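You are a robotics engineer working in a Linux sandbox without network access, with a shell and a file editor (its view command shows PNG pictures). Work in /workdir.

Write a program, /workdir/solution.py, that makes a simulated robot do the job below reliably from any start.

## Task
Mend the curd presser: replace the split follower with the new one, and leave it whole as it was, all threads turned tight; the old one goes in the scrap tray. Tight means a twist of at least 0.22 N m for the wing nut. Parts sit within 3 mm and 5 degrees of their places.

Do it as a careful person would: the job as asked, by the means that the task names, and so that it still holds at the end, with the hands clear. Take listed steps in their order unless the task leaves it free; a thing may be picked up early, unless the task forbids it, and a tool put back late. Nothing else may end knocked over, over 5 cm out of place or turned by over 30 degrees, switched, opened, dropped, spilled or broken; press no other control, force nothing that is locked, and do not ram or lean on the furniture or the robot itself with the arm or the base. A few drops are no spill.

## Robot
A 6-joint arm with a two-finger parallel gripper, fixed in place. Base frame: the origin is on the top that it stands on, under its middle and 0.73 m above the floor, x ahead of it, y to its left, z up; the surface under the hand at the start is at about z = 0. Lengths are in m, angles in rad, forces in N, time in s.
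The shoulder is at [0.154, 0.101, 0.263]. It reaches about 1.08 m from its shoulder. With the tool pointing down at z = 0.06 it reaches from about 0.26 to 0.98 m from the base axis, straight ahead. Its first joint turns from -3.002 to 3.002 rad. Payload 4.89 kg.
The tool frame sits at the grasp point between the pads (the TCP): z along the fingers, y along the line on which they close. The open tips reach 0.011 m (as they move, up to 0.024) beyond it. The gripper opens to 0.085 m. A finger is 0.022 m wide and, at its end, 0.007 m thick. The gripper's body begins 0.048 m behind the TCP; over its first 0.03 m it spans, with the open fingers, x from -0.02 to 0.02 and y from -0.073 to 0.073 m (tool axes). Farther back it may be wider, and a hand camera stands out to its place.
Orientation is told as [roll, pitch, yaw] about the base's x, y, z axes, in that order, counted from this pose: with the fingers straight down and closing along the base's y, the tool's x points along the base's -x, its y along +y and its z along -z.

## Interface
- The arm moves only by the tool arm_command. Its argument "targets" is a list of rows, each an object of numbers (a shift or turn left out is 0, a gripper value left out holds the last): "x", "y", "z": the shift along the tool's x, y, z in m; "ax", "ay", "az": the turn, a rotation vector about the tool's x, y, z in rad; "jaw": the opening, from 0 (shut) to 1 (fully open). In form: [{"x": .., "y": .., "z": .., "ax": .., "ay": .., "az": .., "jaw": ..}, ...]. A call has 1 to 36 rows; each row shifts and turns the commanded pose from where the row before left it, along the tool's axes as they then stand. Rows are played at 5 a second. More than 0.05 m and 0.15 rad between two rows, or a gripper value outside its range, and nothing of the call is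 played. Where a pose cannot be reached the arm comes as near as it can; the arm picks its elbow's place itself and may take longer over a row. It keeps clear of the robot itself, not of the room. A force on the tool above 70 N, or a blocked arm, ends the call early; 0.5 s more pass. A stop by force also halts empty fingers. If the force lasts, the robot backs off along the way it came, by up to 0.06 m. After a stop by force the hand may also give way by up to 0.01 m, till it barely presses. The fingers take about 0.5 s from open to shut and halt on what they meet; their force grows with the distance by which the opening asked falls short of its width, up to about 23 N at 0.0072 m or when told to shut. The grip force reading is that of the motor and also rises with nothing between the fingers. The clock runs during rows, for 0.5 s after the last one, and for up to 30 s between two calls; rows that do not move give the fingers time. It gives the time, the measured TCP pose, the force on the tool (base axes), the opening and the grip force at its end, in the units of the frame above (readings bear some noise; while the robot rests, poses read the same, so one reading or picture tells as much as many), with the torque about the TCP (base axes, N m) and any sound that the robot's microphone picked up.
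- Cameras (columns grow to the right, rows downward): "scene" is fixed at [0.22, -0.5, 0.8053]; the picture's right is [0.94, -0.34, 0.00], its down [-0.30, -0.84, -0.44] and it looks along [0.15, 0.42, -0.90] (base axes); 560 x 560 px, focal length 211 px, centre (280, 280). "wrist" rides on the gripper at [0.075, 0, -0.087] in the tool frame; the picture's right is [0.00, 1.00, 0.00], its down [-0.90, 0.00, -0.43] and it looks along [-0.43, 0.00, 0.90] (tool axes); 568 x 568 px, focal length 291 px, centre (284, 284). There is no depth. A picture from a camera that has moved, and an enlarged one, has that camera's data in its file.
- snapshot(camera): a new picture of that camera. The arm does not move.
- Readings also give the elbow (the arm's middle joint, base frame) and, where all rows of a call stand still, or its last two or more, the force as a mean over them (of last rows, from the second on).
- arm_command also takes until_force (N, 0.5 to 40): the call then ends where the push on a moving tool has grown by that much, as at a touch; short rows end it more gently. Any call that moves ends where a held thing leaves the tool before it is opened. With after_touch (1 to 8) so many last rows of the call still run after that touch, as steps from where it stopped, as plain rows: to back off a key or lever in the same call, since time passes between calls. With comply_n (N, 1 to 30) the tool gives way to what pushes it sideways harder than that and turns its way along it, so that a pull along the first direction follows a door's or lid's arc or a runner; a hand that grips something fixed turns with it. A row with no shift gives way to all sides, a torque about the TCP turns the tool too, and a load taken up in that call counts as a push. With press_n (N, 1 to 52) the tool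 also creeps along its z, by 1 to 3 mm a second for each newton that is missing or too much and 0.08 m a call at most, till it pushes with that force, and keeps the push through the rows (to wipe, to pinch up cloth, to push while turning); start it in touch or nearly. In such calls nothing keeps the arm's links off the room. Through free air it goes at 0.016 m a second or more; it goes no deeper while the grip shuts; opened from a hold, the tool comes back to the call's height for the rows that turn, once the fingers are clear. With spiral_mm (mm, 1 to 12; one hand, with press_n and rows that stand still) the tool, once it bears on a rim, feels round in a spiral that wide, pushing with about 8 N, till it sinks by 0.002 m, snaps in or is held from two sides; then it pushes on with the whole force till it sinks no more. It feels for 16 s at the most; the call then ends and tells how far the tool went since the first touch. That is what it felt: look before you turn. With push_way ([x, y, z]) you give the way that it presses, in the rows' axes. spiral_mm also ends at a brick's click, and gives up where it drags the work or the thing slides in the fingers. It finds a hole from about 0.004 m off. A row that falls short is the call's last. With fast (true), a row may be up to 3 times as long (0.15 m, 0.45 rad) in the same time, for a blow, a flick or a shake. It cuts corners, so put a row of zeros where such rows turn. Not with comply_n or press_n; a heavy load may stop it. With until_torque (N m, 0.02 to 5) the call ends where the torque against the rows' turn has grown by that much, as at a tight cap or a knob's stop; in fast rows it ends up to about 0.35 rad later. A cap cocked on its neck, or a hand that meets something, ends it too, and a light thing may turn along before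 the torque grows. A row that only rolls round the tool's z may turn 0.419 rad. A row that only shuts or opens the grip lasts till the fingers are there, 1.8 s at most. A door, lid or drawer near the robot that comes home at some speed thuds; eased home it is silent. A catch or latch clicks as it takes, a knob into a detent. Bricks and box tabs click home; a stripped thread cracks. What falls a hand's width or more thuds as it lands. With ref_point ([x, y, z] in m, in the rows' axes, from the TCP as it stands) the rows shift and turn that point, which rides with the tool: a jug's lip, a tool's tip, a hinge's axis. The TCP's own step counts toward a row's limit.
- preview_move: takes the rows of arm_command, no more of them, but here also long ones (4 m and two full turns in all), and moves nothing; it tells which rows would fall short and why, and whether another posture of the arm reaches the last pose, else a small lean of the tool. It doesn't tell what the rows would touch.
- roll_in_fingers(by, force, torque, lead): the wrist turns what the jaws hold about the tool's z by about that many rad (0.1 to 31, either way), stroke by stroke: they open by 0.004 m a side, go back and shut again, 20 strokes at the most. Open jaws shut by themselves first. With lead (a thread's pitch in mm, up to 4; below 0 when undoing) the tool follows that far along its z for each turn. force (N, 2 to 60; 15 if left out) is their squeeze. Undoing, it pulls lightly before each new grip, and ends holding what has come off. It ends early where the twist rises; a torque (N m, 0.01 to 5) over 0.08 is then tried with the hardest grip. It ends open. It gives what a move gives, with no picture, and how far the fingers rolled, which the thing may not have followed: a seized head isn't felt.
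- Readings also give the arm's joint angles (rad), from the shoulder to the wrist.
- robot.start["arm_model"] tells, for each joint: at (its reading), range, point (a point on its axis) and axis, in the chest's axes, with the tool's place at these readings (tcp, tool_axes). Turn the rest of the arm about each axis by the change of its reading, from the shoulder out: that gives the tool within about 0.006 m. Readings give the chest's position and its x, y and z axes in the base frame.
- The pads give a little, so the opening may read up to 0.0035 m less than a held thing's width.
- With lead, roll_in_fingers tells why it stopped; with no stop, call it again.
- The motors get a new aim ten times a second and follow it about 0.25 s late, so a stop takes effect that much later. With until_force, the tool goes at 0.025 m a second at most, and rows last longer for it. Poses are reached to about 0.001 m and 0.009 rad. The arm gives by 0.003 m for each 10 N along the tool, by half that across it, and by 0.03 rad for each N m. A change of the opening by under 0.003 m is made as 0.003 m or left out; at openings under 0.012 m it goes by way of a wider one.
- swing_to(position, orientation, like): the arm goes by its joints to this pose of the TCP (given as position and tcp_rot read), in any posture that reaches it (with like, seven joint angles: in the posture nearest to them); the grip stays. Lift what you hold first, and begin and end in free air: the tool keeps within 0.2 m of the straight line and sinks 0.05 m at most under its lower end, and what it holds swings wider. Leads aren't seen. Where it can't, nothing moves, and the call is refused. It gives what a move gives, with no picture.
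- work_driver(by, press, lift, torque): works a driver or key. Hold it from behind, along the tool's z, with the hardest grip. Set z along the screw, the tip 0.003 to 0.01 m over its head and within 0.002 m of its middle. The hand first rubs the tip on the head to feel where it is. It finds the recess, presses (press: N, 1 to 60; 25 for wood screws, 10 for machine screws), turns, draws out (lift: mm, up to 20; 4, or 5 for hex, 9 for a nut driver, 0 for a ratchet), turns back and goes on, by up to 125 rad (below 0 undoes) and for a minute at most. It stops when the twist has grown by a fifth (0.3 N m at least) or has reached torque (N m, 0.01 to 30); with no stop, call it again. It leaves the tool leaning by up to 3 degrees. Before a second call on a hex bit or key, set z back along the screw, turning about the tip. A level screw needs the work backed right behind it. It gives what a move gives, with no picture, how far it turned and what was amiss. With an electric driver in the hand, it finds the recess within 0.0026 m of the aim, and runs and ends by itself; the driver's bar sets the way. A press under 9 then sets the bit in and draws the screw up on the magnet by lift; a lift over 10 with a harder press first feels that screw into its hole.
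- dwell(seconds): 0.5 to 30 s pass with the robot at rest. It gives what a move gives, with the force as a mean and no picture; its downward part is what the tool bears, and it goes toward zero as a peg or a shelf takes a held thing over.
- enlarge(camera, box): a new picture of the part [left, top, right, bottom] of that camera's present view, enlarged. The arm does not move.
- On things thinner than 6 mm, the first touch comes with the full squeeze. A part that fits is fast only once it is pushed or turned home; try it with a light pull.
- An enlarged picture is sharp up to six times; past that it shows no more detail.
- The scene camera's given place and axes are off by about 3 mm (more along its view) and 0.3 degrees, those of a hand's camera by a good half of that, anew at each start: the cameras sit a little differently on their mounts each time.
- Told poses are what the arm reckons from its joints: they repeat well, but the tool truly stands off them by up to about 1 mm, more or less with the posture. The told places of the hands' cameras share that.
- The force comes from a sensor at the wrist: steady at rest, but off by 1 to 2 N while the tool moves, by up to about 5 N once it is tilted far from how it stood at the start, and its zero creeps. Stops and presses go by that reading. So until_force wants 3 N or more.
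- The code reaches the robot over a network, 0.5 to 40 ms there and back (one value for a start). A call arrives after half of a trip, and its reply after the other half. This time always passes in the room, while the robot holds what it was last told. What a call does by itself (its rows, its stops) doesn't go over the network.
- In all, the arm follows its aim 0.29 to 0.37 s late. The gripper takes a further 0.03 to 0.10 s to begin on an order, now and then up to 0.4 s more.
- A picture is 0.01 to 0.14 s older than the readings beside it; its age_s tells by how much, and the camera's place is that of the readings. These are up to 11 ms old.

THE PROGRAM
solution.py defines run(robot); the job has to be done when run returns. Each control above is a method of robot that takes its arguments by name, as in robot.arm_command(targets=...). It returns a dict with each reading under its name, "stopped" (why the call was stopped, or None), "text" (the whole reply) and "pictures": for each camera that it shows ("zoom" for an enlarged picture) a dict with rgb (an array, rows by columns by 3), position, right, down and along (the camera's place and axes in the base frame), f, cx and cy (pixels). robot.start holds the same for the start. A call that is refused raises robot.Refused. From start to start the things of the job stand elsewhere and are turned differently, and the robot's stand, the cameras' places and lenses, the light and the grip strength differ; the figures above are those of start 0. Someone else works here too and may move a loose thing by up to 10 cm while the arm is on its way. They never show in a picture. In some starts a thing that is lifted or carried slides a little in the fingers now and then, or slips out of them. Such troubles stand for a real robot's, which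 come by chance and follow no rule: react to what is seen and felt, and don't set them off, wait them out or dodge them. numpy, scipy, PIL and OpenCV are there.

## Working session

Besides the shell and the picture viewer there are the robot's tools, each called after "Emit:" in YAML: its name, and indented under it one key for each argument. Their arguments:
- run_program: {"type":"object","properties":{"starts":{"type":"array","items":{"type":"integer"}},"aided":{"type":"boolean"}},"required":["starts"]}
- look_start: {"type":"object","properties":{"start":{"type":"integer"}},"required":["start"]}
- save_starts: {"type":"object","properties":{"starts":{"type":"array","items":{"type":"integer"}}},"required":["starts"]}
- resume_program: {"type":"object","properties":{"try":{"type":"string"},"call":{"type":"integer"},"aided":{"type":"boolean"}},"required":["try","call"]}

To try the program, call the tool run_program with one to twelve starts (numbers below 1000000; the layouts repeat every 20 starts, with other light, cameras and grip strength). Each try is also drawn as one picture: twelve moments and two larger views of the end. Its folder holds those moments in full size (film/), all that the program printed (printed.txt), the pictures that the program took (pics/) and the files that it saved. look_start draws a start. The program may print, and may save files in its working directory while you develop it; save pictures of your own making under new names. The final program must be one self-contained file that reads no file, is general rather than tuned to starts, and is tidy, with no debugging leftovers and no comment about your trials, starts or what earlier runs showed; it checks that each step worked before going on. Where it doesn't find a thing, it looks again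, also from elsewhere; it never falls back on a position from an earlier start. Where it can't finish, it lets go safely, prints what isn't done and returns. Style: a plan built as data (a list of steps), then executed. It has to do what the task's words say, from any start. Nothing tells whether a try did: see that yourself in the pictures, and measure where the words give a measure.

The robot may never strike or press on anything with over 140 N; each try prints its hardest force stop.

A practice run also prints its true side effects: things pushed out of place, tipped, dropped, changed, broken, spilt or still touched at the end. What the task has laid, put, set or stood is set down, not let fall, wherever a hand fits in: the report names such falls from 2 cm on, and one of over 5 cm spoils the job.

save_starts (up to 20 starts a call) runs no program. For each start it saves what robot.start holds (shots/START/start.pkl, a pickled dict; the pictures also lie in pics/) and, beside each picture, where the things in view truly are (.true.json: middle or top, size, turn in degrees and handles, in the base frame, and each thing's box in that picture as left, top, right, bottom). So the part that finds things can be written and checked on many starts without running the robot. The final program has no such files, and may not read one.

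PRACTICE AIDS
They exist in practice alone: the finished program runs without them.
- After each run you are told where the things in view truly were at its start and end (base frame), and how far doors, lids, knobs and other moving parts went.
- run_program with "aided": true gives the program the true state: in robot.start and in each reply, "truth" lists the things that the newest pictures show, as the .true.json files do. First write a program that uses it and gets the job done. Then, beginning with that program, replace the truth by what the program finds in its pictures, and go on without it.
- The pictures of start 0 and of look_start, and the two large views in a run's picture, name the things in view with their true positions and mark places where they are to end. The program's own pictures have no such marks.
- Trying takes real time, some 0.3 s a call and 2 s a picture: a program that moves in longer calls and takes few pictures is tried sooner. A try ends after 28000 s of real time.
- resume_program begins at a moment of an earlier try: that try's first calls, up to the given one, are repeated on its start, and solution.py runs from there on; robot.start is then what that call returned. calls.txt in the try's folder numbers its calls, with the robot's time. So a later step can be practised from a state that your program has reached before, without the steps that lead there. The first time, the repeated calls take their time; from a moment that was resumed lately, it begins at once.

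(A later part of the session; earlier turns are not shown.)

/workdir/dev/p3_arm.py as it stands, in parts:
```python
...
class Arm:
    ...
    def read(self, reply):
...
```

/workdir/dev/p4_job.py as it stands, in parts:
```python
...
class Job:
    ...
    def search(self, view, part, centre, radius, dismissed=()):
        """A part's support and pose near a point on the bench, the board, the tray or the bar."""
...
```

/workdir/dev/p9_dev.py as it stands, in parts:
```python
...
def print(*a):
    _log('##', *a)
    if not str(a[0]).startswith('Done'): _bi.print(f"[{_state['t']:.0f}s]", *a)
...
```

Emit:
run_program:
  starts: [20,35]
  aided: true

```text
start 20: the program ran to its end; ended at 743 s after 520 calls; force stops 0; side effects: none; picture: runs/028_start20/film.png
truly, at the start (base frame, m): curd mould middle [0.3, -0.42, 0.062], turned -90.0 degrees; new follower middle [0.135, -0.546, 0.033], turned -158.0 degrees; cross bar middle [0.3, -0.42, 0.147], turned -90.0 degrees; wing nut middle [0.3, -0.335, 0.166], turned -90.0 degrees; wing nut middle [0.3, -0.505, 0.166], turned -90.0 degrees; split follower middle [0.3, -0.42, 0.105], turned -90.0 degrees; scrap top [0.405, -0.15, 0.004], turned -90.0 degrees; scrap tray middle [0.405, -0.15, 0.015], turned -90.0 degrees
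truly, at the end (base frame, m): curd mould middle [0.3, -0.42, 0.062], turned -90.0 degrees; new follower middle [0.135, -0.546, 0.033], turned -158.0 degrees; cross bar middle [0.3, -0.421, 0.147], turned -90.0 degrees; wing nut middle [0.13, -0.421, 0.011], turned -90.0 degrees; wing nut middle [0.3, -0.505, 0.166], turned -91.0 degrees; split follower middle [0.3, -0.42, 0.105], turned -136.0 degrees; scrap top [0.405, -0.15, 0.004], turned -90.0 degrees; leaflet middle [0.507, -0.759, 0.133], turned -91.0 degrees; scrap tray middle [0.405, -0.15, 0.015], turned -90.0 degrees
[430s] old follower to the tray and back
[706s] far (299.8 -504.7 155.8 y-61.6 p0.0 r0.0)
[711s] SNUG 155.6/-81
[742s] way -1 0.10/0.08 0.04/0.00 0.02/0.00 -0.03/-0.08 0.05/0.01 0.24/0.19 0.28/0.28 0.29/0.24 0.30/0.26 0.77/0.74 turned -10 (299.9 -505.1 155.4 y-91.3 p0.0 r0.0)
end at 742.8 calls 520

start 35: the program ran to its end; ended at 743 s after 580 calls; force stops 0; side effects: none; picture: runs/028_start35/film.png
truly, at the start (base frame, m): curd mould middle [0.2, -0.57, 0.062], turned -90.0 degrees; new follower middle [0.117, -0.785, 0.033], turned 59.0 degrees; cross bar middle [0.2, -0.57, 0.147], turned -90.0 degrees; wing nut middle [0.2, -0.485, 0.166], turned -90.0 degrees; wing nut middle [0.2, -0.655, 0.166], turned -90.0 degrees; split follower middle [0.2, -0.57, 0.105], turned -90.0 degrees; scrap top [0.305, -0.3, 0.004], turned -90.0 degrees; scrap tray middle [0.305, -0.3, 0.015], turned -90.0 degrees
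truly, at the end (base frame, m): curd mould middle [0.2, -0.57, 0.062], turned -90.0 degrees; new follower middle [0.2, -0.569, 0.105], turned -91.0 degrees; cross bar middle [0.201, -0.57, 0.147], turned -90.0 degrees; wing nut middle [0.03, -0.57, 0.011], turned -90.0 degrees; wing nut middle [0.2, -0.655, 0.165], turned -3.0 degrees; split follower middle [0.305, -0.299, 0.037], turned -90.0 degrees; scrap top [0.305, -0.3, 0.004], turned -90.0 degrees; leaflet middle [0.486, -0.807, 0.133], turned -94.0 degrees; scrap tray middle [0.305, -0.3, 0.015], turned -90.0 degrees
[367s] new follower at the old yaw
[498s] {'name': 'new follower', 'centre': [0.2, -0.569, 0.105], 'size': [0.1, 0.1, 0.066], 'yaw': -91.0, 'tilt': 0, 'foot_top_z': [0.072, 0.138]}
[665s] far (200.0 -654.9 155.9 y-144.9 p0.0 r0.0)
[702s] SNUG 155.3/-145 154.9/-145 154.3/-144
[742s] way -1 0.12/0.06 0.13/0.07 0.13/0.05 0.10/0.06 0.01/-0.02 -0.04/-0.05 0.06/0.00 0.13/0.08 0.17/0.11 0.19/0.11 0.20/0.12 0.23/0.12 0.26/0.14 0.25/0.15 0.29/0.15 0.33/0.17 turned -39 (199.8 -654.9 153.6 y177.1 p0.0 r0.0)
end at 743.2 calls 580
```

```bash
cd /workdir; python3 - <<'E'
import cv2
im=cv2.imread('runs/019_start35/film.png'); print(im.shape)
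E
ls runs/019_start35/film; cat start0/pics/000_scene.json | head -c 1500; ls start0/pics start0
```

```text
(1000, 1280, 3)
00_0s.png
01_36s.png
02_73s.png
03_110s.png
04_154s.png
05_216s.png
06_302s.png
07_420s.png
08_574s.png
09_672s.png
10_786s.png
11_909s.png
{"position": [0.22, -0.5, 0.8053], "right": [0.9407, -0.3391, 0.0], "down": [-0.3042, -0.8438, -0.4421], "along": [0.1499, 0.4159, -0.897], "f": 210.8, "cx": 280.0, "cy": 280.0, "age_s": 0.041}start0:
pics

start0/pics:
000_scene.json
000_scene.png
000_wrist.json
000_wrist.png
```

View /workdir/runs/019_start35/film.png

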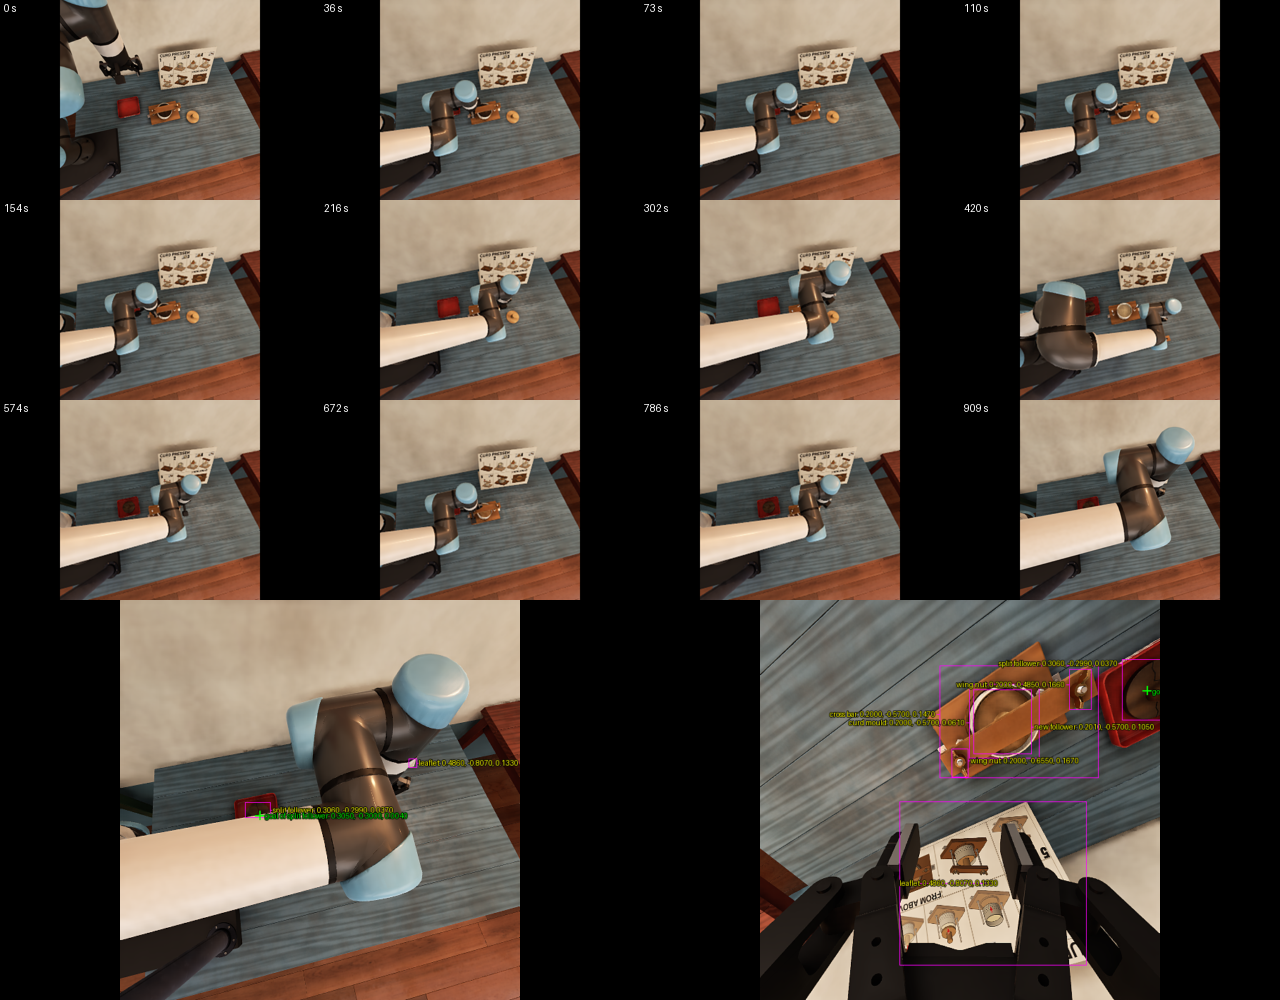

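```bash
cd /workdir/runs; cat > ../dev/turns.py <<'E'
# cumulative turn of each nut since it was put on its stud: hand's rolls, snapped to the wings' heading in the pictures
import sys,re,glob,numpy as np
for d in sorted(sum((glob.glob(f'/workdir/runs/{a}*') for a in sys.argv[1:]),[])):
    L=open(d+'/log.txt').read().split('\n'); print('==',d.split('/')[-1])
    try: i=next(k for k,l in enumerate(L) if 'Done: put the cross bar on' in l)
    except StopIteration: continue
    N=[]; j=None; roll=0; tq=None
    for l in L[i:]:
        m=re.search(r' j7 (\S+)',l)
        if m:
            j7=float(m.group(1)); g=float(re.search(r' g([0-9.]+)',l).group(1))
            if j is not None and g<25 and re.search(r'roll|wring|_profile|twist| n3 ',l): roll+=(j7-j)*57.3
            j=j7
            if g<25 and 'pause' in l: tq=re.search(r'Tz(\S+)',l).group(1)
        if 'FIT' in l and ' nut ' in l and 'check_hold' not in l and float(re.search(r' s([0-9.]+) ',l).group(1))>0.62:
            x,y,z,yaw=map(float,re.search(r'\((\S+) (\S+) (\S+) y(\S+)',l).groups())
            if not 150<z<168: continue
            n=next((n for n in N if np.hypot(n['x']-x,n['y']-y)<20),None)
            if n is None: n=dict(x=x,y=y,yaw0=yaw,tot=0,out=[]); N.append(n); roll=0
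            guess=n['tot']+roll-(25 if tq else 0); seen=n['yaw0']-yaw
            n['tot']=guess+(seen-guess+90)%180-90; roll=0
            s=f"{n['tot']-2160:.0f}:{z}"+(f"[{tq}]" if tq and n['tot']>1000 else ''); tq=None
            n['out'].append(s)
    for n in N: print('  ',' '.join(n['out']))
E
python3 ../dev/turns.py 019
```

```text
== 019_start20
   -2160:163.2 -2160:162.8 -189:156.2 -190:156.3[0.34] -177:156.1 -140:155.7
   -2160:163.2 -2160:162.8 -214:156.3 -214:156.5 -34:155.9 103:155.4 162:154.9[0.29] 171:154.7 174:154.6[0.38]
== 019_start22
   -2160:163.2 -2160:163.0 -145:156.2 -145:156.1[0.38] -148:156.5 -121:155.6[0.23] -122:156.4 -104:155.8
   -2160:163.2 -2160:163.1 -119:156.0 -119:156.5 62:155.4 76:155.4 135:154.6[0.38]
== 019_start26
   -2160:163.2 -2160:163.0 -136:156.3 -136:156.3[0.44] -136:156.4 -123:155.8[0.21] -124:156.4 -98:156.1
   -2160:163.2 -2160:163.0 -152:156.1 -152:156.4 28:155.7 75:155.6 135:154.9[0.35]
== 019_start29
   -2160:163.2 -2160:163.0 -139:156.2 -147:156.3[0.39] -148:156.3 -124:156.1 -124:156.6 -96:155.8
   -2160:163.2 -2160:163.3 -86:156.4 31:155.8 32:155.5 84:155.6 139:154.9[0.35]
== 019_start33
   -2160:163.2 -2160:162.9 -160:156.3 -164:156.5[0.36] -163:156.2 -126:156.0[0.28] -113:156.4 -111:155.4
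   -2160:163.2 -2160:163.2 -99:156.1 -99:156.4 81:155.7 106:155.2 150:154.7[0.35]
== 019_start35
   -2160:163.2 -2160:163.1 -120:155.9 -126:156.4[0.34] -136:156.3 -118:156.0 -137:156.3 -116:156.2 -132:156.3 -116:156.3 -106:155.9 -88:156.0
   -2160:163.2 -2160:163.1 -106:156.2 -106:156.1 74:155.7 120:155.4[0.36]
== 019_start38
   -2160:163.2 -2160:162.8 -212:156.3 -212:156.1[0.33] -228:156.1 -167:155.4[0.29] -168:156.0 -159:155.4
   -2160:163.2 -2160:162.8 -209:156.3 -209:156.3 -29:155.5 131:154.7 117:154.9 177:154.4[0.3] 177:155.0 183:154.5[0.31]
== 019_start51
   -2160:163.2 -2160:163.2 -93:156.2 -93:156.3[0.31] -109:156.2 -58:155.7
   -2160:163.2 -2160:162.9 -162:156.3 -162:156.2 18:155.6 51:155.5 97:154.8[0.34]
```

```bash
cd /workdir/dev; ls; cat build.sh; wc -l p*.py x_*.py; cat p4_job.py
```

```text
bak
base.py
build.sh
mkres.py
mont.py
p1_vision.py
p2_seek.py
p3_arm.py
p4_job.py
p9_dev.py
stats.py
t_bench.py
t_cal.py
t_cal2.py
t_cal3.py
t_cal4.py
t_col.py
t_dims.py
t_edges.py
t_fits.py
t_fol.py
t_ground.py
t_leaf.py
t_lying.py
t_off.py
t_seek.py
t_seek2.py
t_show.py
t_supp.py
t_tray.py
tools.py
turns.py
wring.py
x_drops.py
x_e1.py
x_e2.py
x_e3.py
x_e4.py
x_e5.py
x_prof.py
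x_rescue.py
x_state.py
x_thread.py
x_thread2.py
x_undo.py
#!/bin/bash
# build.sh [extra parts...]
cd /workdir/dev; cat p1_vision.py p2_seek.py p3_arm.py p4_job.py "$@" > ../solution.py; python3 -c "import ast;ast.parse(open('/workdir/solution.py').read())"; python3 -m pyflakes ../solution.py 2>/dev/null; wc -l ../solution.py
  443 p1_vision.py
  177 p2_seek.py
  187 p3_arm.py
  689 p4_job.py
   85 p9_dev.py
   41 x_drops.py
   29 x_e1.py
   18 x_e2.py
   15 x_e3.py
   40 x_e4.py
   31 x_e5.py
   37 x_prof.py
   71 x_rescue.py
   10 x_state.py
   33 x_thread.py
   37 x_thread2.py
   15 x_undo.py
 1958 total


# ---------------------------------------------------------------------------------- the job

TIGHT = 0.32             # N m: well over the 0.22 asked for
SNUG = 0.12              # N m: a nut that takes this much has stopped running freely
BACK = shift(z=0.045)    # from a grip to where the open fingers are clear of the part


class Part:
    """A loose part: how it is gripped, where it belongs in the presser and where it is."""

    def __init__(self, kind, grip, pinch, width, jaw, home=None, mouth=None):
        self.kind, self.shape = kind, kind.shape
        self.grip = grip         # the TCP's height over its foot when it is held
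        self.look = self.shape.corners()[:, 2].max() + 0.030     # and for a close look
        self.pinch = pinch       # the height on its axis at which leaning fingers take it
        self.width = width
        self.jaw = jaw           # the opening that clears it
        self.home = home         # in the presser's frame
        self.mouth = mouth       # the height at which its foot meets what it goes on or in
        self.pose = None
        self.hold = None         # in the hand's frame

    def corners(self):
        return apply(self.pose, self.shape.corners())


def wing_nut(x):
    return Part(NUT_KIND, 0.026, 0.013, 0.018, 0.6, shift(x, 0, NUT_SEAT), STUD_TOP)


def cross_bar():
    return Part(BAR_KIND, 0.025, 0.012, 0.036, 0.75, shift(z=BAR_FOOT), STUD_TOP)


def follower():
    return Part(FOLLOWER_KIND, 0.056, 0.045, 0.036, 0.75, shift(z=CURD_TOP), MOULD_TOP)


def righting(hold):
    """The hand's lean about its y at which a part with this hold is most upright."""
    return float(np.clip(-math.atan2(hold[0, 2], hold[2, 2]), *LEANS))


class Job:
    """The steps of the plan, and what they share."""

    def __init__(self, robot):
        self.robot = robot
        self.arm = Arm(robot)
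        self.presser = None
        self.front = 1           # the presser's side, along its y, with the most bare bench
        self.load = None
        self.tray = Part(TRAY_KIND, 0, 0, 0, 1.0)
        self.parts = {"near nut": wing_nut(-STUD_X), "far nut": wing_nut(STUD_X),
                      "cross bar": cross_bar(), "split follower": follower(),
                      "new follower": follower()}

    # Looking

    def look(self, at=None, behind=Shape()):
        """A picture of the hand's camera, enlarged round the points `at` if they are given."""
        arm = self.arm
        arm.pause()
        camera = arm.hand @ arm.mount
        whole = View(self.robot.start["pictures"]["wrist"], camera)
        picture = self.picture("wrist", whole, at)
        return View(picture, camera, gripper(arm.gap).at(arm.hand) + behind)

    def picture(self, name, whole, at):
        size = min(whole.rgb.shape[:2])
        if at is not None:
            pixels = whole.project(at)
            side = max(size / 5, 1.5 * np.ptp(pixels, axis=0).max())
            if side < 0.8 * size:
                middle = (pixels.min(axis=0) + pixels.max(axis=0)) / 2
                left, top = (int(n) for n in np.clip(middle - side / 2, 0, size - side - 1))
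                box = [left, top, left + int(side), top + int(side)]
                return self.robot.enlarge(camera=name, box=box)["pictures"]["zoom"]
        return self.robot.snapshot(camera=name)["pictures"][name]

    def scene(self):
        return View(self.robot.snapshot(camera="scene")["pictures"]["scene"])

    def lookouts(self, centre, height, spacing):
        """Pictures from over a place, then from all round it, as far as the arm gets."""
        stations = [(0.0, 0.0, height, 0.0)] + [(0.0, 0.0, LOOKOUT, yaw) for yaw in (PI / 2, -PI / 2)]
        stations += [(x, y, LOOKOUT, 0.0) for x, y, _ in circle(spacing, 0, 6)]
        for x, y, z, yaw in stations:
            hand = self.arm.easy((centre[0] + x, centre[1] + y, z)) @ turn(z=yaw)
            if 0.3 < self.arm.radius(hand) < 0.9:
                try:
                    self.arm.rise(z if x or y else TRAVEL)
                    self.arm.travel(hand)
                except Trouble:
                    continue
                yield self.look()

    def seated(self, part):
        """Whether a part stands on its studs or in the mould."""
        return (upright(part.pose) and part.pose[2, 3] > 0.05
                and apart(part.pose, self.presser @ part.home) < 6 * MM)

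    def others(self, part):
        return [other for other in self.parts.values() if other is not part and other.pose is not None]

    def obstacles(self, part, floor):
        """Points on all that is known to stand over the height `floor`, but for one part."""
        things = [((BOARD + STUDS + MOULD), self.presser)] + [
            (other.shape, other.pose) for other in self.others(part) + [self.tray]]
        points = np.concatenate([apply(pose, shape.edges[:, 0]) for shape, pose in things])
        return points[points[:, 2] > floor + 3 * MM]

    def screen(self, part):
        """The solids on the presser that may stand between the camera and a part."""
        shapes = [other.shape.at(other.pose) for other in self.others(part)
                  if self.seated(other) and not self.seated(part)]
        return sum(shapes, (STUDS + MOULD_WALL).at(self.presser))

    def search(self, view, part, centre, radius, dismissed=()):
        """A part's support and pose near a point on the bench, the board, the tray or the bar."""
        places = part.kind.places(centre, radius)
        for shape, pose, top in ((BOARD, self.presser, BOARD_TOP), (TRAY, self.tray.pose, TRAY_FLOOR)):
            if pose is not None and part is not self.tray:
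                inside = np.abs(apply(inverse(pose), places)) < shape.corners().max(axis=0)
                places[inside[:, 0] & inside[:, 1], 2] = top
        if centre[2] > BAR_FOOT:
            places[:, 2] = NUT_SEAT
        taken = [other.pose for other in self.others(part) if other.kind.colour is part.kind.colour]
        return sight(view, part.kind, places, taken + list(dismissed))

    def leads(self, view, part, centre, dismissed):
        """Supports and poses for a part: from the whole view, then from the presser enlarged."""
        for radius in (0.03, 0.16, 0.45):
            yield self.search(view, part, centre, radius, dismissed)
        if part.kind is NUT_KIND:
            tiles = [(0.06 * i, 0.05 * j, BOARD_TOP) for i, j in QUADRANTS]
            for tile in apply(self.presser, tiles + [(-0.06, 0, NUT_SEAT), (0.06, 0, NUT_SEAT)]):
                if view.shows(tile[None])[0]:
                    close = self.look(tile + circle(0.065, 0, 8), self.screen(part))
                    yield self.search(close, part, tile, 0.07, dismissed)

    def find(self, part):
        """Looks for a part round where it was last seen; gives the picture that shows it."""
        centre = (self.presser if part.pose is None else part.pose)[:3, 3] * [1, 1, 0]
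        for view in self.lookouts(centre, TRAVEL, 0.25):
            dismissed = []
            for grade, pose in self.leads(view, part, centre, dismissed):
                if grade > LIKELY:
                    part.pose = pose
                    if part is self.tray or self.view_at(part, pose):
                        return view
                    dismissed.append(pose)
        raise Trouble("it is nowhere to be seen")

    def view_at(self, part, guess, spread=None):
        """Takes an enlarged picture of a part; tells whether it is near the guessed pose.

        With a `spread` the part can only be as far from the guess as that allows.
        """
        kind = part.kind
        view = self.look(apply(guess, part.shape.corners()), self.screen(part))
        turns = range(20) if kind is NUT_KIND and upright(guess) else [0]
        guesses = [guess @ turn(z=wrap(k * PI / 20, PI)) for k in turns]
        grade, pose = best_fit(view, part.shape, guesses, spread or kind.spread(3 * MM, 0.2),
                               kind.margin * np.array([0.4, 0.25, 0.15, 0.08]))
        if grade < SURE and spread is None:
            grade, pose = max((grade, pose), self.search(view, part, guess[:3, 3], 3 * kind.margin),
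                              key=first)
        if grade > BELIEVED:
            part.pose = pose
        return grade > BELIEVED

    def over(self, part, pose, height):
        """The level hand this high over a part's pose, ready to grip it."""
        yaw = heading(pose if part.kind.period else self.presser)
        return self.arm.easy(pose[:3, 3] + height * UP, yaw, PI)

    # Finding the work

    def survey(self):
        """Finds the presser, the tray and the new follower, and calibrates the hand's camera."""
        self.arm.jaws(1.0)
        views = self.measure_presser()
        for name, part in self.parts.items():
            if name != "new follower":
                part.pose = self.presser @ part.home
        for part in (self.tray, self.parts["new follower"]):
            for view in views:
                grade, pose = self.search(view, part, self.presser[:3, 3], 0.5)
                if grade > BELIEVED:
                    part.pose = pose
                    break
            else:
                self.find(part)
        ground = Ground(views[0], self.presser, 0.35)
        self.front = 1 if ground.cells[ground.bare][:, 1].mean() > 0 else -1

    def presser_leads(self):
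        """Poses at which the presser may be, from ever more pictures."""
        pictures = self.robot.start["pictures"]
        places = PRESSER_KIND.places(self.arm.base, 0.95)
        for view in (View(pictures["scene"]), View(pictures["wrist"])):
            yield from seek(view, PRESSER_KIND, places, count=1)
        for view in self.lookouts(self.robot.start["position"], LOOKOUT, 0.35):
            for each in (view, self.scene()):
                yield from seek(each, PRESSER_KIND, places, count=1)

    def measure_presser(self):
        arm = self.arm
        for lead in self.presser_leads():
            if not 0.3 < arm.radius(lead) < 0.9:
                continue
            arm.rise(LOOKOUT)
            arm.travel(arm.easy(lead[:3, 3] + LOOKOUT * UP, heading(lead), PI))
            views = [self.look()]
            grade, pose = sight(views[0], PRESSER_KIND, PRESSER_KIND.places(lead[:2, 3], 0.12))
            if grade < LIKELY - 0.1:
                continue
            hand = arm.easy(pose[:3, 3] + TRAVEL * UP)
            for yaw in (-0.75 * PI, -0.25 * PI, 0.25 * PI, 0.75 * PI):
                arm.travel(hand @ turn(z=yaw))
                views.append(self.look())
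            grade, pose, correction = calibrate(views[1:], pose)
            if grade > LIKELY:
                for view in views:
                    view.camera = view.told @ correction
                arm.mount = arm.mount @ correction
                self.presser = arm.easy(pose[:3, 3], heading(pose), PI)
                return views
        raise Trouble("the presser is nowhere to be seen")

    def free_places(self, part):
        """Places on the bare bench beside the presser where a part can be laid, the best first."""
        arm = self.arm
        half = part.shape.corners()[:, 0].max() - 0.02
        line = np.linspace([-half, 0, 0], [half, 0, 0], 9)
        for side, yaw, least in ((1, -1, 0.055), (1, -2, 0.04), (-1, 1, 0.055)):
            arm.travel(self.presser @ level((0, 0, LOOKOUT + 0.06), yaw * self.front * PI / 3))
            held = part.shape.at(arm.hand @ part.hold) if arm.loaded else Shape()
            ground = Ground(self.look(behind=held), self.presser, 0.55)
            for other in self.others(part):
                ground.mark(other.pose, 0.025, False)
            spots = ground.cells[::2, ::2].reshape(-1, 3)
            spots = spots[(side * self.front * spots[:, 1] > 0.16) & (np.abs(spots).max(axis=1) < 0.42)]
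            room = ground.room(spots[:, None] + line).min(axis=1)
            cost = np.linalg.norm(spots * [0.7, 1, 0], axis=1) - 4 * np.minimum(room, 0.075)
            spots = spots[[index for index in np.argsort(cost) if room[index] > least]]
            while len(spots):
                yield self.presser @ shift(*spots[0])
                spots = spots[np.linalg.norm(spots - spots[0], axis=1) > 0.035]

    def free_place(self, part, stances=(np.eye(4),)):
        """A free place, and the hand at it in the first of these stances that has room there."""
        arm = self.arm
        obstacles = self.obstacles(part, 0.0)
        for place in self.free_places(part):
            for stance in stances:
                hand = self.over(part, place, part.grip) @ stance
                way = [at_height(hand, TRAVEL), hand, hand @ BACK, at_height(hand @ BACK, TRAVEL)]
                if arm.suits(hand) and arm.clears(hand, part.jaw, obstacles) and arm.reaches(*way):
                    return place, hand
        raise Trouble("there is no free place on the bench")

    # Taking and putting

    def approach(self, part):
        """Finds a part again and brings the open hand as close over it as it can get."""
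        arm = self.arm
        arm.jaws(part.jaw)
        for _ in range(6):
            if self.seated(part):
                hand = self.over(part, part.pose, part.look)
            else:
                hand = self.roomy_grip(part, self.find(part))
                while not self.can_descend(part, hand):
                    if hand[2, 3] > TRAVEL:
                        return
                    hand = shift(z=0.03) @ hand
            arm.travel(hand)
            if self.view_at(part, part.pose):
                return
            part.pose = at_height(part.pose, 0.0)
        raise Trouble("it does not show where it should be")

    def has_room(self, part, hand):
        """Whether the open hand can come straight down to this pose at a loose part."""
        obstacles = self.obstacles(part, part.corners()[:, 2].min())
        return all(self.arm.clears(at_height(hand, z), part.jaw, obstacles)
                   for z in np.arange(hand[2, 3], TRAVEL, 0.02))
< truncated lines 359-423 >
...an) + 0.02 * abs(self.arm.twist(hand)))
            if self.arm.suits(hand):
                choices.append((demerit, hand))
        return [hand for _, hand in sorted(choices, key=first)]

    def rescue(self, part):
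        """Takes a toppled or hemmed-in part with a leaning hand and stands it on the free bench."""
        arm = self.arm
        arm.rise(TRAVEL)
        obstacles = np.concatenate([self.obstacles(part, part.corners()[:, 2].min()),
                                    apply(part.pose, part.shape.edges[:, 0])])
        for hand in self.leaning_grips(part):
            if arm.clears(hand, part.jaw, obstacles) and self.can_descend(part, hand @ BACK, hand):
                break
        else:
            raise Trouble("it lies where the fingers cannot get at it")
        arm.move(at_height(hand @ BACK, TRAVEL))
        arm.settle(hand @ BACK)
        arm.feel(hand, 5, 3 * MM)
        arm.jaws(0.0)
        if arm.gap > 0.01:
            part.hold = inverse(hand) @ part.pose
            self.load, arm.loaded = part, True
            arm.move(arm.aim @ BACK)
            self.set_down(part, righting(part.hold))
        else:
            arm.jaws(part.jaw)
        arm.move(arm.aim @ BACK)
        arm.rise(TRAVEL)

    def set_down(self, part, lean):
        """Lowers the held part on to a free place till it touches, and lets go of it."""
        arm = self.arm
        yaws = (0,) if part.kind is BAR_KIND else (0, PI / 2, -PI / 2, PI)
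        _, hand = self.free_place(part, [turn(z=yaw) @ turn(y=lean) for yaw in yaws])
        lowest = min(apply(at_height(hand, 0) @ part.hold, part.shape.corners())[:, 2].min(), -0.027)
        arm.travel(at_height(hand, 0.02 - lowest))
        if not arm.feel(at_height(hand, 0.01), 4, 1.5 * MM):
            raise Trouble("the bench is not felt under it")
        self.release()

    def take(self, part):
        """Lifts a part straight up, clear of what it sat on or in."""
        arm = self.arm
        for _ in range(3):
            self.grasp(part)
            start = arm.aim
            clear = part.mouth + 6 * MM if self.seated(part) else part.pose[2, 3] + 0.01
            if not arm.feel(at_height(start, clear + part.grip), 9, 3 * MM):
                return
            arm.move(start)
            self.release()
            if part.kind is NUT_KIND and self.seated(part):
                self.spin(part, 2 * PI)
            arm.rise(part.pose[2, 3] + part.look)
        raise Trouble("it does not come free")

    def release(self):
        part, self.load = self.load, None
        part.pose = self.arm.hand @ part.hold
        self.arm.jaws(part.jaw)

    def check_hold(self, part):
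        """Measures how a part sits in the fingers; tells whether it could be made out."""
        arm = self.arm
        view = self.look(apply(arm.hand @ part.hold, part.shape.corners()))
        slides = [(0, 0, 0, 0, 0, 0)] + [
            sign * np.array(six) for six in ((5 * MM, 0, 0, 0, 0, 0), (0, 0, 0, 0, 0.15, 0))
            for sign in (1, -1)]
        guesses = [arm.hand @ nudge(six) @ part.hold for six in slides]
        spin = {NUT_KIND: 0.2, BAR_KIND: 0.02, FOLLOWER_KIND: 0}[part.kind]
        grade, pose = best_fit(view, part.shape, guesses, (3 * MM, MM, 3 * MM, 0.01, 0.06, spin),
                               part.kind.margin * np.array([0.4, 0.25, 0.15, 0.08]), arm.hand)
        if grade > LIKELY:
            part.hold = inverse(arm.hand) @ pose
        return grade > LIKELY

    def lower(self, part, target, mouth, entry=np.eye(4)):
        """Lowers the held part to a pose; tells whether it came to rest there.

        From the height `mouth` down it may meet something; `entry` shifts it at that height.
        """
        arm = self.arm
        target = self.over(part, target, 0)
        arm.travel(at_height(target, mouth + 0.015) @ inverse(part.hold))
        self.check_hold(part)
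        arm.settle(entry @ at_height(target, mouth + 0.005) @ inverse(part.hold),
                   0.5 * MM if mouth == STUD_TOP else MM)
        met = arm.feel(shift(z=-0.008) @ target @ inverse(part.hold), 4, 1.5 * MM)
        return met and (arm.hand @ part.hold)[2, 3] < target[2, 3] + 4 * MM

    def carry(self, part, target, mouth, entries=(np.eye(4),) * 3):
        """Takes a part to the pose that `target()` gives and sets it down there."""
        arm = self.arm
        for _ in range(8):
            try:
                self.take(part)
                for entry in entries:
                    pose = target()
                    if self.lower(part, pose, mouth, entry):
                        break
                    arm.rise(mouth + part.grip + 0.01)
                else:
                    raise Trouble("it does not go into its place")
                self.release()
            except Slipped:
                print("  it slipped from the fingers")
                seat = self.seat(part)
                part.pose = seat if apart(arm.hand, seat) < 0.02 else level(arm.hand[:3, 3] * [1, 1, 0], 0)
                self.load = None
                arm.rise(TRAVEL)
                continue
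            arm.move(at_height(arm.aim, pose[2, 3] + part.look))
            if self.view_at(part, pose) and upright(part.pose) and apart(part.pose, pose) < 6 * MM:
                return
        raise Trouble("it does not stay where it is put")

    def lay_aside(self, part):
        place, _ = self.free_place(part)
        self.carry(part, lambda: place, 0.005)

    def scrap(self, part):
        self.find(self.tray)
        self.carry(part, self.tray_floor, TRAY.corners()[:, 2].max())

    def tray_floor(self):
        """The middle of the tray, seen again past the follower in the fingers."""
        arm = self.arm
        for side in (0.07, -0.07):
            arm.travel(self.over(self.load, self.tray.pose, TRAVEL) @ shift(0.06, side))
            view = self.look(behind=FOLLOWER.at(arm.hand @ self.load.hold))
            grade, pose = self.search(view, self.tray, self.tray.pose[:3, 3], 0.2)
            if grade > LIKELY:
                self.tray.pose = pose
                break
        else:
            self.find(self.tray)
        return at_height(self.tray.pose, TRAY_FLOOR)

    def seat(self, part):
        """Where a part comes to rest in the presser; a nut does so on its stud's tip."""
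        return self.presser @ shift(z=THREAD if part.kind is NUT_KIND else 0) @ part.home

    def install(self, part):
        middle = np.eye(4)
        if part.kind is FOLLOWER_KIND:
            middle = shift(*(self.mould() - self.presser)[:3, 3])
        entries = [middle, middle] + [shift(*way) @ middle for way in circle(1.2 * MM, 0, 6)]
        self.carry(part, lambda: self.seat(part), part.mouth, entries)

    def mould(self):
        """Where the empty mould stands; it has a little play on the board."""
        self.arm.travel(self.presser @ shift(z=TRAVEL))
        view = self.look(apply(self.presser, MOULD.corners()), STUDS.at(self.presser))
        grade, pose = best_fit(view, MOULD, [self.presser], (2 * MM, 2 * MM, 0, 0, 0, 0),
                               (3 * MM, 2 * MM, MM))
        if grade < LIKELY:
            raise Trouble("the mould is not in its place")
        return pose

    # Turning the nuts

    def view_nut(self, nut, rise=3 * MM, across=0.5 * MM):
        """Measures the height and the wings' heading of a nut on its stud."""
        if not self.view_at(nut, nut.pose, (across, across, rise, 0, 0, 0.2)):
            raise Trouble("the nut does not show on its stud")

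    def reach_nut(self, nut, **spreads):
        """Brings the open fingers down round a nut on its stud."""
        arm = self.arm
        arm.jaws(nut.jaw)
        arm.travel(self.over(nut, nut.pose, nut.look))
        self.view_nut(nut, **spreads)
        hand = self.over(nut, nut.pose, nut.grip)
        arm.settle(shift(z=nut.look - nut.grip) @ hand)
        if arm.feel(hand, 6, 4 * MM):
            raise Trouble("something is in the fingers' way")
        arm.settle(hand)

    def roll(self, angle, **options):
        count = math.ceil(abs(angle) / 0.4)
        return self.arm.play([{"az": -angle / count}] * count, **options) if count else True

    def wind_back(self, nut, way):
        """Lines the open fingers up with the wings; gives the turn that is then free."""
        arm = self.arm
        twist = way * arm.twist(level(nut.pose[:3, 3], heading(nut.pose)))
        twist = PI / 2 + 0.6 - (PI / 2 + 0.6 - twist) % PI
        self.roll(arm.twist(arm.aim) - way * twist)
        return twist + PI / 2

    def spin(self, nut, angle):
        """Turns a nut by strokes, undoing it if the angle is positive; tells if it ran freely."""
        arm = self.arm
        way = math.copysign(1, angle)
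        misses = 0
        while way * angle > 0.01:
            stroke = way * min(self.wind_back(nut, way), abs(angle))
            foot = min(nut.pose[2, 3] + stroke * PITCH / (2 * PI), NUT_SEAT + THREAD)
            hand = level((*nut.pose[:2, 3], foot + nut.grip), heading(arm.aim))
            if apart(arm.hand, hand) > 0.8 * MM:
                arm.settle(at_height(hand, arm.aim[2, 3]))
            arm.play([{"jaw": 0.0}, as_row(inverse(arm.aim) @ hand)])
            free = self.holds(nut) and self.roll(stroke, **({} if way > 0 else {"until_torque": SNUG}))
            if self.holds(nut):
                nut.pose = level((*nut.pose[:2, 3], foot), heading(arm.hand))
                arm.jaws(nut.jaw)
                if not free:
                    return False
                angle -= stroke
            elif misses < 4:
                misses += 1
                self.reach_nut(nut)
            else:
                raise Trouble("the fingers do not keep hold of the nut")
        return True

    def unscrew(self, nut):
        """Undoes a nut until it rests loose on its stud's tip."""
        self.reach_nut(nut, rise=0, across=2 * MM)
        nut.home = inverse(self.presser) @ level(nut.pose[:3, 3], heading(self.presser))
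        self.spin(nut, PI / 2)
        self.view_nut(nut)
        for _ in range(3):
            self.spin(nut, 2 * PI * (NUT_SEAT + THREAD - nut.pose[2, 3]) / PITCH + PI)
            self.view_nut(nut)
            if nut.pose[2, 3] > NUT_SEAT + THREAD - 1.2 * MM:
                return self.arm.rise(nut.pose[2, 3] + nut.look)
        raise Trouble("the nut does not rise on its thread")

    def run_down(self, nut):
        """Screws a nut down from its stud's tip until it just touches the level bar."""
        self.reach_nut(nut)
        for _ in range(6):
            free = self.spin(nut, -2 * PI * min(nut.pose[2, 3] - NUT_SEAT, THREAD) / PITCH)
            self.view_nut(nut)
            if nut.pose[2, 3] < NUT_SEAT + (0.4 if free else 1.5) * MM:
                return self.arm.rise(nut.pose[2, 3] + nut.look)
            if not free:
                self.spin(nut, PI)
                self.view_nut(nut)
        raise Trouble("the nut does not run down its thread")

    def tighten(self, nut):
        """Turns a nut on until it bears on the bar, then in small steps until it is tight."""
        arm = self.arm
        self.reach_nut(nut)
        for _ in range(8):
            if not self.spin(nut, -PI):
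                self.view_nut(nut)
                torque = self.wring(nut)
                if torque >= TIGHT:
                    print(f"  it took {torque:.2f} N m")
                    return arm.rise(nut.pose[2, 3] + nut.look)
            self.view_nut(nut)
        raise Trouble("the nut does not come tight")

    def wring(self, nut):
        """Twists a nut by one slow stroke at the most; gives the torque that it then held."""
        arm = self.arm
        room = min(self.wind_back(nut, -1), PI / 2)
        arm.settle(level(nut.pose[:3, 3] + nut.grip * UP, heading(arm.aim)))
        zero, start, torque = arm.torque, arm.twist(arm.aim), 0.0
        arm.jaws(0.0)
        while torque < TIGHT and arm.twist(arm.aim) - start < room:
            arm.play([{"az": 0.025}] * (2 if torque > TIGHT / 2 else 4))
            torque = arm.torque - zero
            if torque >= TIGHT:
                arm.pause()
                torque = arm.torque - zero
        nut.pose = level(nut.pose[:3, 3], heading(arm.hand))
        arm.jaws(nut.jaw)
        return torque

    # Finishing

    def inspect(self):
        """Checks that every part of the presser is back in its place."""
        for name in ("cross bar", "near nut", "far nut"):
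            part = self.parts[name]
            self.arm.travel(self.over(part, part.pose, part.look))
            if part.kind is NUT_KIND:
                self.view_nut(part)
            elif not self.view_at(part, part.pose, part.kind.spread(2 * MM, 0.05)):
                raise Trouble(f"the {name} does not show in its place")
            if np.linalg.norm((part.pose - self.presser @ part.home)[:3, 3]) > 3 * MM:
                raise Trouble(f"the {name} is out of its place")

    def withdraw(self):
        self.arm.rise(LOOKOUT)

    def give_up(self):
        """Sets down what the fingers hold, opens them and lifts the hand clear."""
        arm = self.arm
        steps = [lambda: arm.loaded and self.set_down(self.load, 0.0),
                 lambda: arm.loaded and arm.feel(at_height(arm.aim, 0.01), 4, 2 * MM),
                 lambda: arm.jaws(0.75), lambda: arm.rise(LOOKOUT)]
        for step in steps:
            with contextlib.suppress(Trouble, Slipped, self.robot.Refused):
                step()


PLAN = [
    ("find the presser, the tray and the new follower", Job.survey),
    ("unscrew the near nut", Job.unscrew, "near nut"),
    ("lay the near nut aside", Job.lay_aside, "near nut"),
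    ("unscrew the far nut", Job.unscrew, "far nut"),
    ("lay the far nut aside", Job.lay_aside, "far nut"),
    ("lay the cross bar aside", Job.lay_aside, "cross bar"),
    ("put the split follower in the scrap tray", Job.scrap, "split follower"),
    ("put the new follower in the mould", Job.install, "new follower"),
    ("put the cross bar on the studs", Job.install, "cross bar"),
    ("put the far nut on its stud", Job.install, "far nut"),
    ("screw the far nut down", Job.run_down, "far nut"),
    ("put the near nut on its stud", Job.install, "near nut"),
    ("screw the near nut down", Job.run_down, "near nut"),
    ("tighten the near nut", Job.tighten, "near nut"),
    ("tighten the far nut", Job.tighten, "far nut"),
    ("check the presser", Job.inspect),
    ("lift the hand clear", Job.withdraw),
]


def run(robot):
    job = Job(robot)
    for number, (words, step, *names) in enumerate(PLAN):
        try:
            step(job, *(job.parts[name] for name in names))
        except (Trouble, robot.Refused) as trouble:
            job.give_up()
            print(f"Could not {words}: {trouble}.")
            print("Not done: " + "; ".join(entry[0] for entry in PLAN[number:]) + ".")
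            return
        print(f"Done: {words}.")
```

```bash
cd /workdir/dev; cat p3_arm.py
```

```text
# ---------------------------------------------------------------------------------- the arm

TRAVEL = 0.26            # with the TCP this high, the hand and its load clear the presser
LOOKOUT = 0.36           # and this high, all else on the bench
TWIST_LIMIT = 2.85       # the last joint is kept within this angle
WRIST = shift(z=0.242)   # where the last two joints' axes cross, in the hand's frame
LEANS = (-0.79, 1.05)    # how far the hand can lean about its y with its fingertips on the bench


class Slipped(Exception):
    """What the fingers held has left them."""


class Arm:
    """Moves the hand, whose frame sits at the TCP with z up and x away from the camera."""

    def __init__(self, robot):
        self.robot = robot
        self.loaded = False
        self.read(robot.start)
        self.aim = self.hand
        model = robot.start["arm_model"]
        self.base = np.add(robot.start["chest position"], model["point"][0])[:2]
        self.offset = np.subtract(model["tcp"], model["point"][0]) @ model["axis"][1]
        self.mount = inverse(self.hand) @ told_camera(robot.start["pictures"]["wrist"])

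    def read(self, reply):
        self.hand = shift(*reply["position"])
        self.hand[:3, :3] = Rotation.from_euler("xyz", reply["tcp_rot"]).as_matrix()
        self.gap = reply["finger_gap"]
        self.joints = list(reply["joint angles"])
        self.torque = reply["torque"][2]
        if self.loaded and self.gap < 2 * MM:
            self.loaded = False
            self.aim = self.hand
            raise Slipped()

    def pause(self):
        self.read(self.robot.dwell(seconds=0.5))

    def radius(self, pose):
        return float(np.linalg.norm(pose[:2, 3] - self.base))

    def bearing(self, pose):
        """The first joint's angle with the hand at this pose."""
        x, y = pose[:2, 3] - self.base
        return math.atan2(y, x) - math.asin(self.offset / max(self.radius(pose), 0.2))

    def twist(self, pose):
        """The last joint's angle with the hand at this pose."""
        return wrap(self.joints[-1] + self.bearing(pose) - self.bearing(self.hand)
                    - heading(pose) + heading(self.hand))

    def easy(self, position, yaw=0.0, period=0):
        """The level hand at a position, turned to a like yaw that twists the wrist least."""
        twist = self.twist(level(position, yaw))
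        return level(position, yaw + twist - (wrap(twist, period) if period else 0))

    def suits(self, hand):
        """Whether the hand at this pose leaves the joints some way to go."""
        return abs(self.twist(hand)) < TWIST_LIMIT and 0.32 < self.radius(hand @ WRIST) < 0.84

    def elbows(self, hand):
        """Points along the links that carry the hand at this pose."""
        end = hand @ WRIST
        across = turn(z=self.bearing(end))[:3, 1]
        link = np.cross(across, hand[:3, 2])
        bend = end[:3, 3] - 0.1 * link / np.linalg.norm(link)
        return np.concatenate([np.linspace(end[:3, 3], bend, 3),
                               np.linspace(bend, bend - 0.13 * across, 4)])

    def clears(self, hand, opening, points):
        """Whether the hand at this pose, and its links, keep off the bench and the points."""
        elbows = self.elbows(hand)
        if elbows[:, 2].min() < 0.08 or (np.linalg.norm(points[:, None] - elbows, axis=2) < 0.07).any():
            return False
        return not whole_hand(opening).meets(apply(inverse(hand), points), 2 * MM)

    def rows(self, start, goal, step, angle=0.14):
        """Rows along the straight line, turning the way round that the wrist allows."""
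        yaw = (wrap(self.bearing(goal) - self.bearing(start))
               - self.twist(goal) + self.twist(start))
        leans = [Rotation.from_matrix((turn(z=-heading(pose)) @ pose)[:3, :3]).as_rotvec()
                 for pose in (start, goal)]
        way = goal[:3, 3] - start[:3, 3]
        count = max(1, math.ceil(np.linalg.norm(way) / step),
                    math.ceil((abs(yaw) + np.linalg.norm(leans[1] - leans[0])) / angle))
        poses = [level(start[:3, 3] + part * way, heading(start) + part * yaw)
                 @ turn(*(leans[0] + part * (leans[1] - leans[0])))
                 for part in np.linspace(0, 1, count + 1)]
        return [as_row(inverse(a) @ b) for a, b in zip(poses, poses[1:])]

    def play(self, rows, **options):
        """Plays rows; tells whether they ran to their end."""
        for done in range(0, len(rows), 36):
            batch = rows[done:done + 36]
            reply = self.robot.arm_command(targets=batch, **options)
            self.read(reply)
            if reply["stopped"] or "out of reach" in reply["text"]:
                self.aim = self.hand
                return False
            for row in batch:
                self.aim = self.aim @ from_row(row)
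        return True

    def reaches(self, *poses):
        """Whether the arm can go along straight lines through these poses."""
        legs = zip((self.aim,) + poses, poses)
        rows = [row for start, goal in legs for row in self.rows(start, goal, 1.0, 1.0)]
        return "fall short" not in self.robot.preview_move(targets=rows)["text"]

    def move(self, goal):
        if not self.play(self.rows(self.aim, goal, 0.025 if self.loaded else 0.04)):
            self.pause()
            raise Trouble("the arm was stopped on its way")

    def rise(self, z):
        if self.aim[2, 3] < z - MM:
            self.move(at_height(self.aim, z))

    def travel(self, goal):
        """Goes to a pose, over the top of things unless it is close by."""
        if apart(self.aim, goal) > 0.025 or abs(self.twist(goal) - self.twist(self.aim)) > 0.5:
            self.rise(TRAVEL)
            over = at_height(goal, max(TRAVEL, goal[2, 3]))
            if apart(self.aim, goal) < 0.025 or self.reaches(over):
                self.move(over)
            else:
                self.swing(at_height(goal, max(LOOKOUT, goal[2, 3])))
        if not np.allclose(self.aim, goal, atol=1e-5):
            self.move(goal)

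    def swing(self, goal):
        self.rise(LOOKOUT)
        angles = Rotation.from_matrix(goal[:3, :3]).as_euler("xyz")
        like = [self.bearing(goal)] + self.joints[1:-1] + [self.twist(goal)]
        try:
            reply = self.robot.swing_to(position=goal[:3, 3].tolist(), orientation=angles.tolist(),
                                        like=[float(angle) for angle in like])
        except self.robot.Refused:
            raise Trouble("the arm cannot get there") from None
        self.read(reply)
        self.aim = self.hand if reply["stopped"] else goal
        if reply["stopped"]:
            self.pause()
            raise Trouble("the arm was stopped on its way")

    def settle(self, goal, slack=0.9 * MM):
        """Goes to a pose close by, and trims it while the readings show it off by over `slack`."""
        self.move(goal)
        for _ in range(4):
            off = goal[:3, 3] - self.hand[:3, 3]
            lean = Rotation.from_matrix(self.hand[:3, :3].T @ goal[:3, :3]).as_rotvec()
            askew = np.linalg.norm(lean) > 0.014
            if np.linalg.norm(off * [1, 1, 0.6]) < slack and not askew:
                break
            self.aim = shift(*-0.6 * off) @ goal @ turn(*-0.7 * askew * lean)
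            self.move(goal)

    def feel(self, goal, force, step):
        """Goes to a pose till it meets something; tells whether it did."""
        start = self.aim
        if self.play(self.rows(start, goal, step), until_force=force):
            return False
        self.pause()
        way = goal[:3, 3] - start[:3, 3]
        self.aim = shift(*way * (way @ (self.hand - goal)[:3, 3]) / (way @ way)) @ goal
        return True

    def jaws(self, opening):
        self.loaded = False
        self.play([{"jaw": opening}])


def as_row(motion):
    """A motion along the hand's axes as a row along the tool's."""
    numbers = np.append(motion[:3, 3], Rotation.from_matrix(motion[:3, :3]).as_rotvec())
    return {name: float(sign * number) for (name, sign), number in zip(ROW_AXES.items(), numbers)}


def from_row(row):
    return nudge([sign * row.get(name, 0.0) for name, sign in ROW_AXES.items()])


ROW_AXES = {"x": -1, "y": 1, "z": -1, "ax": -1, "ay": 1, "az": -1}
```

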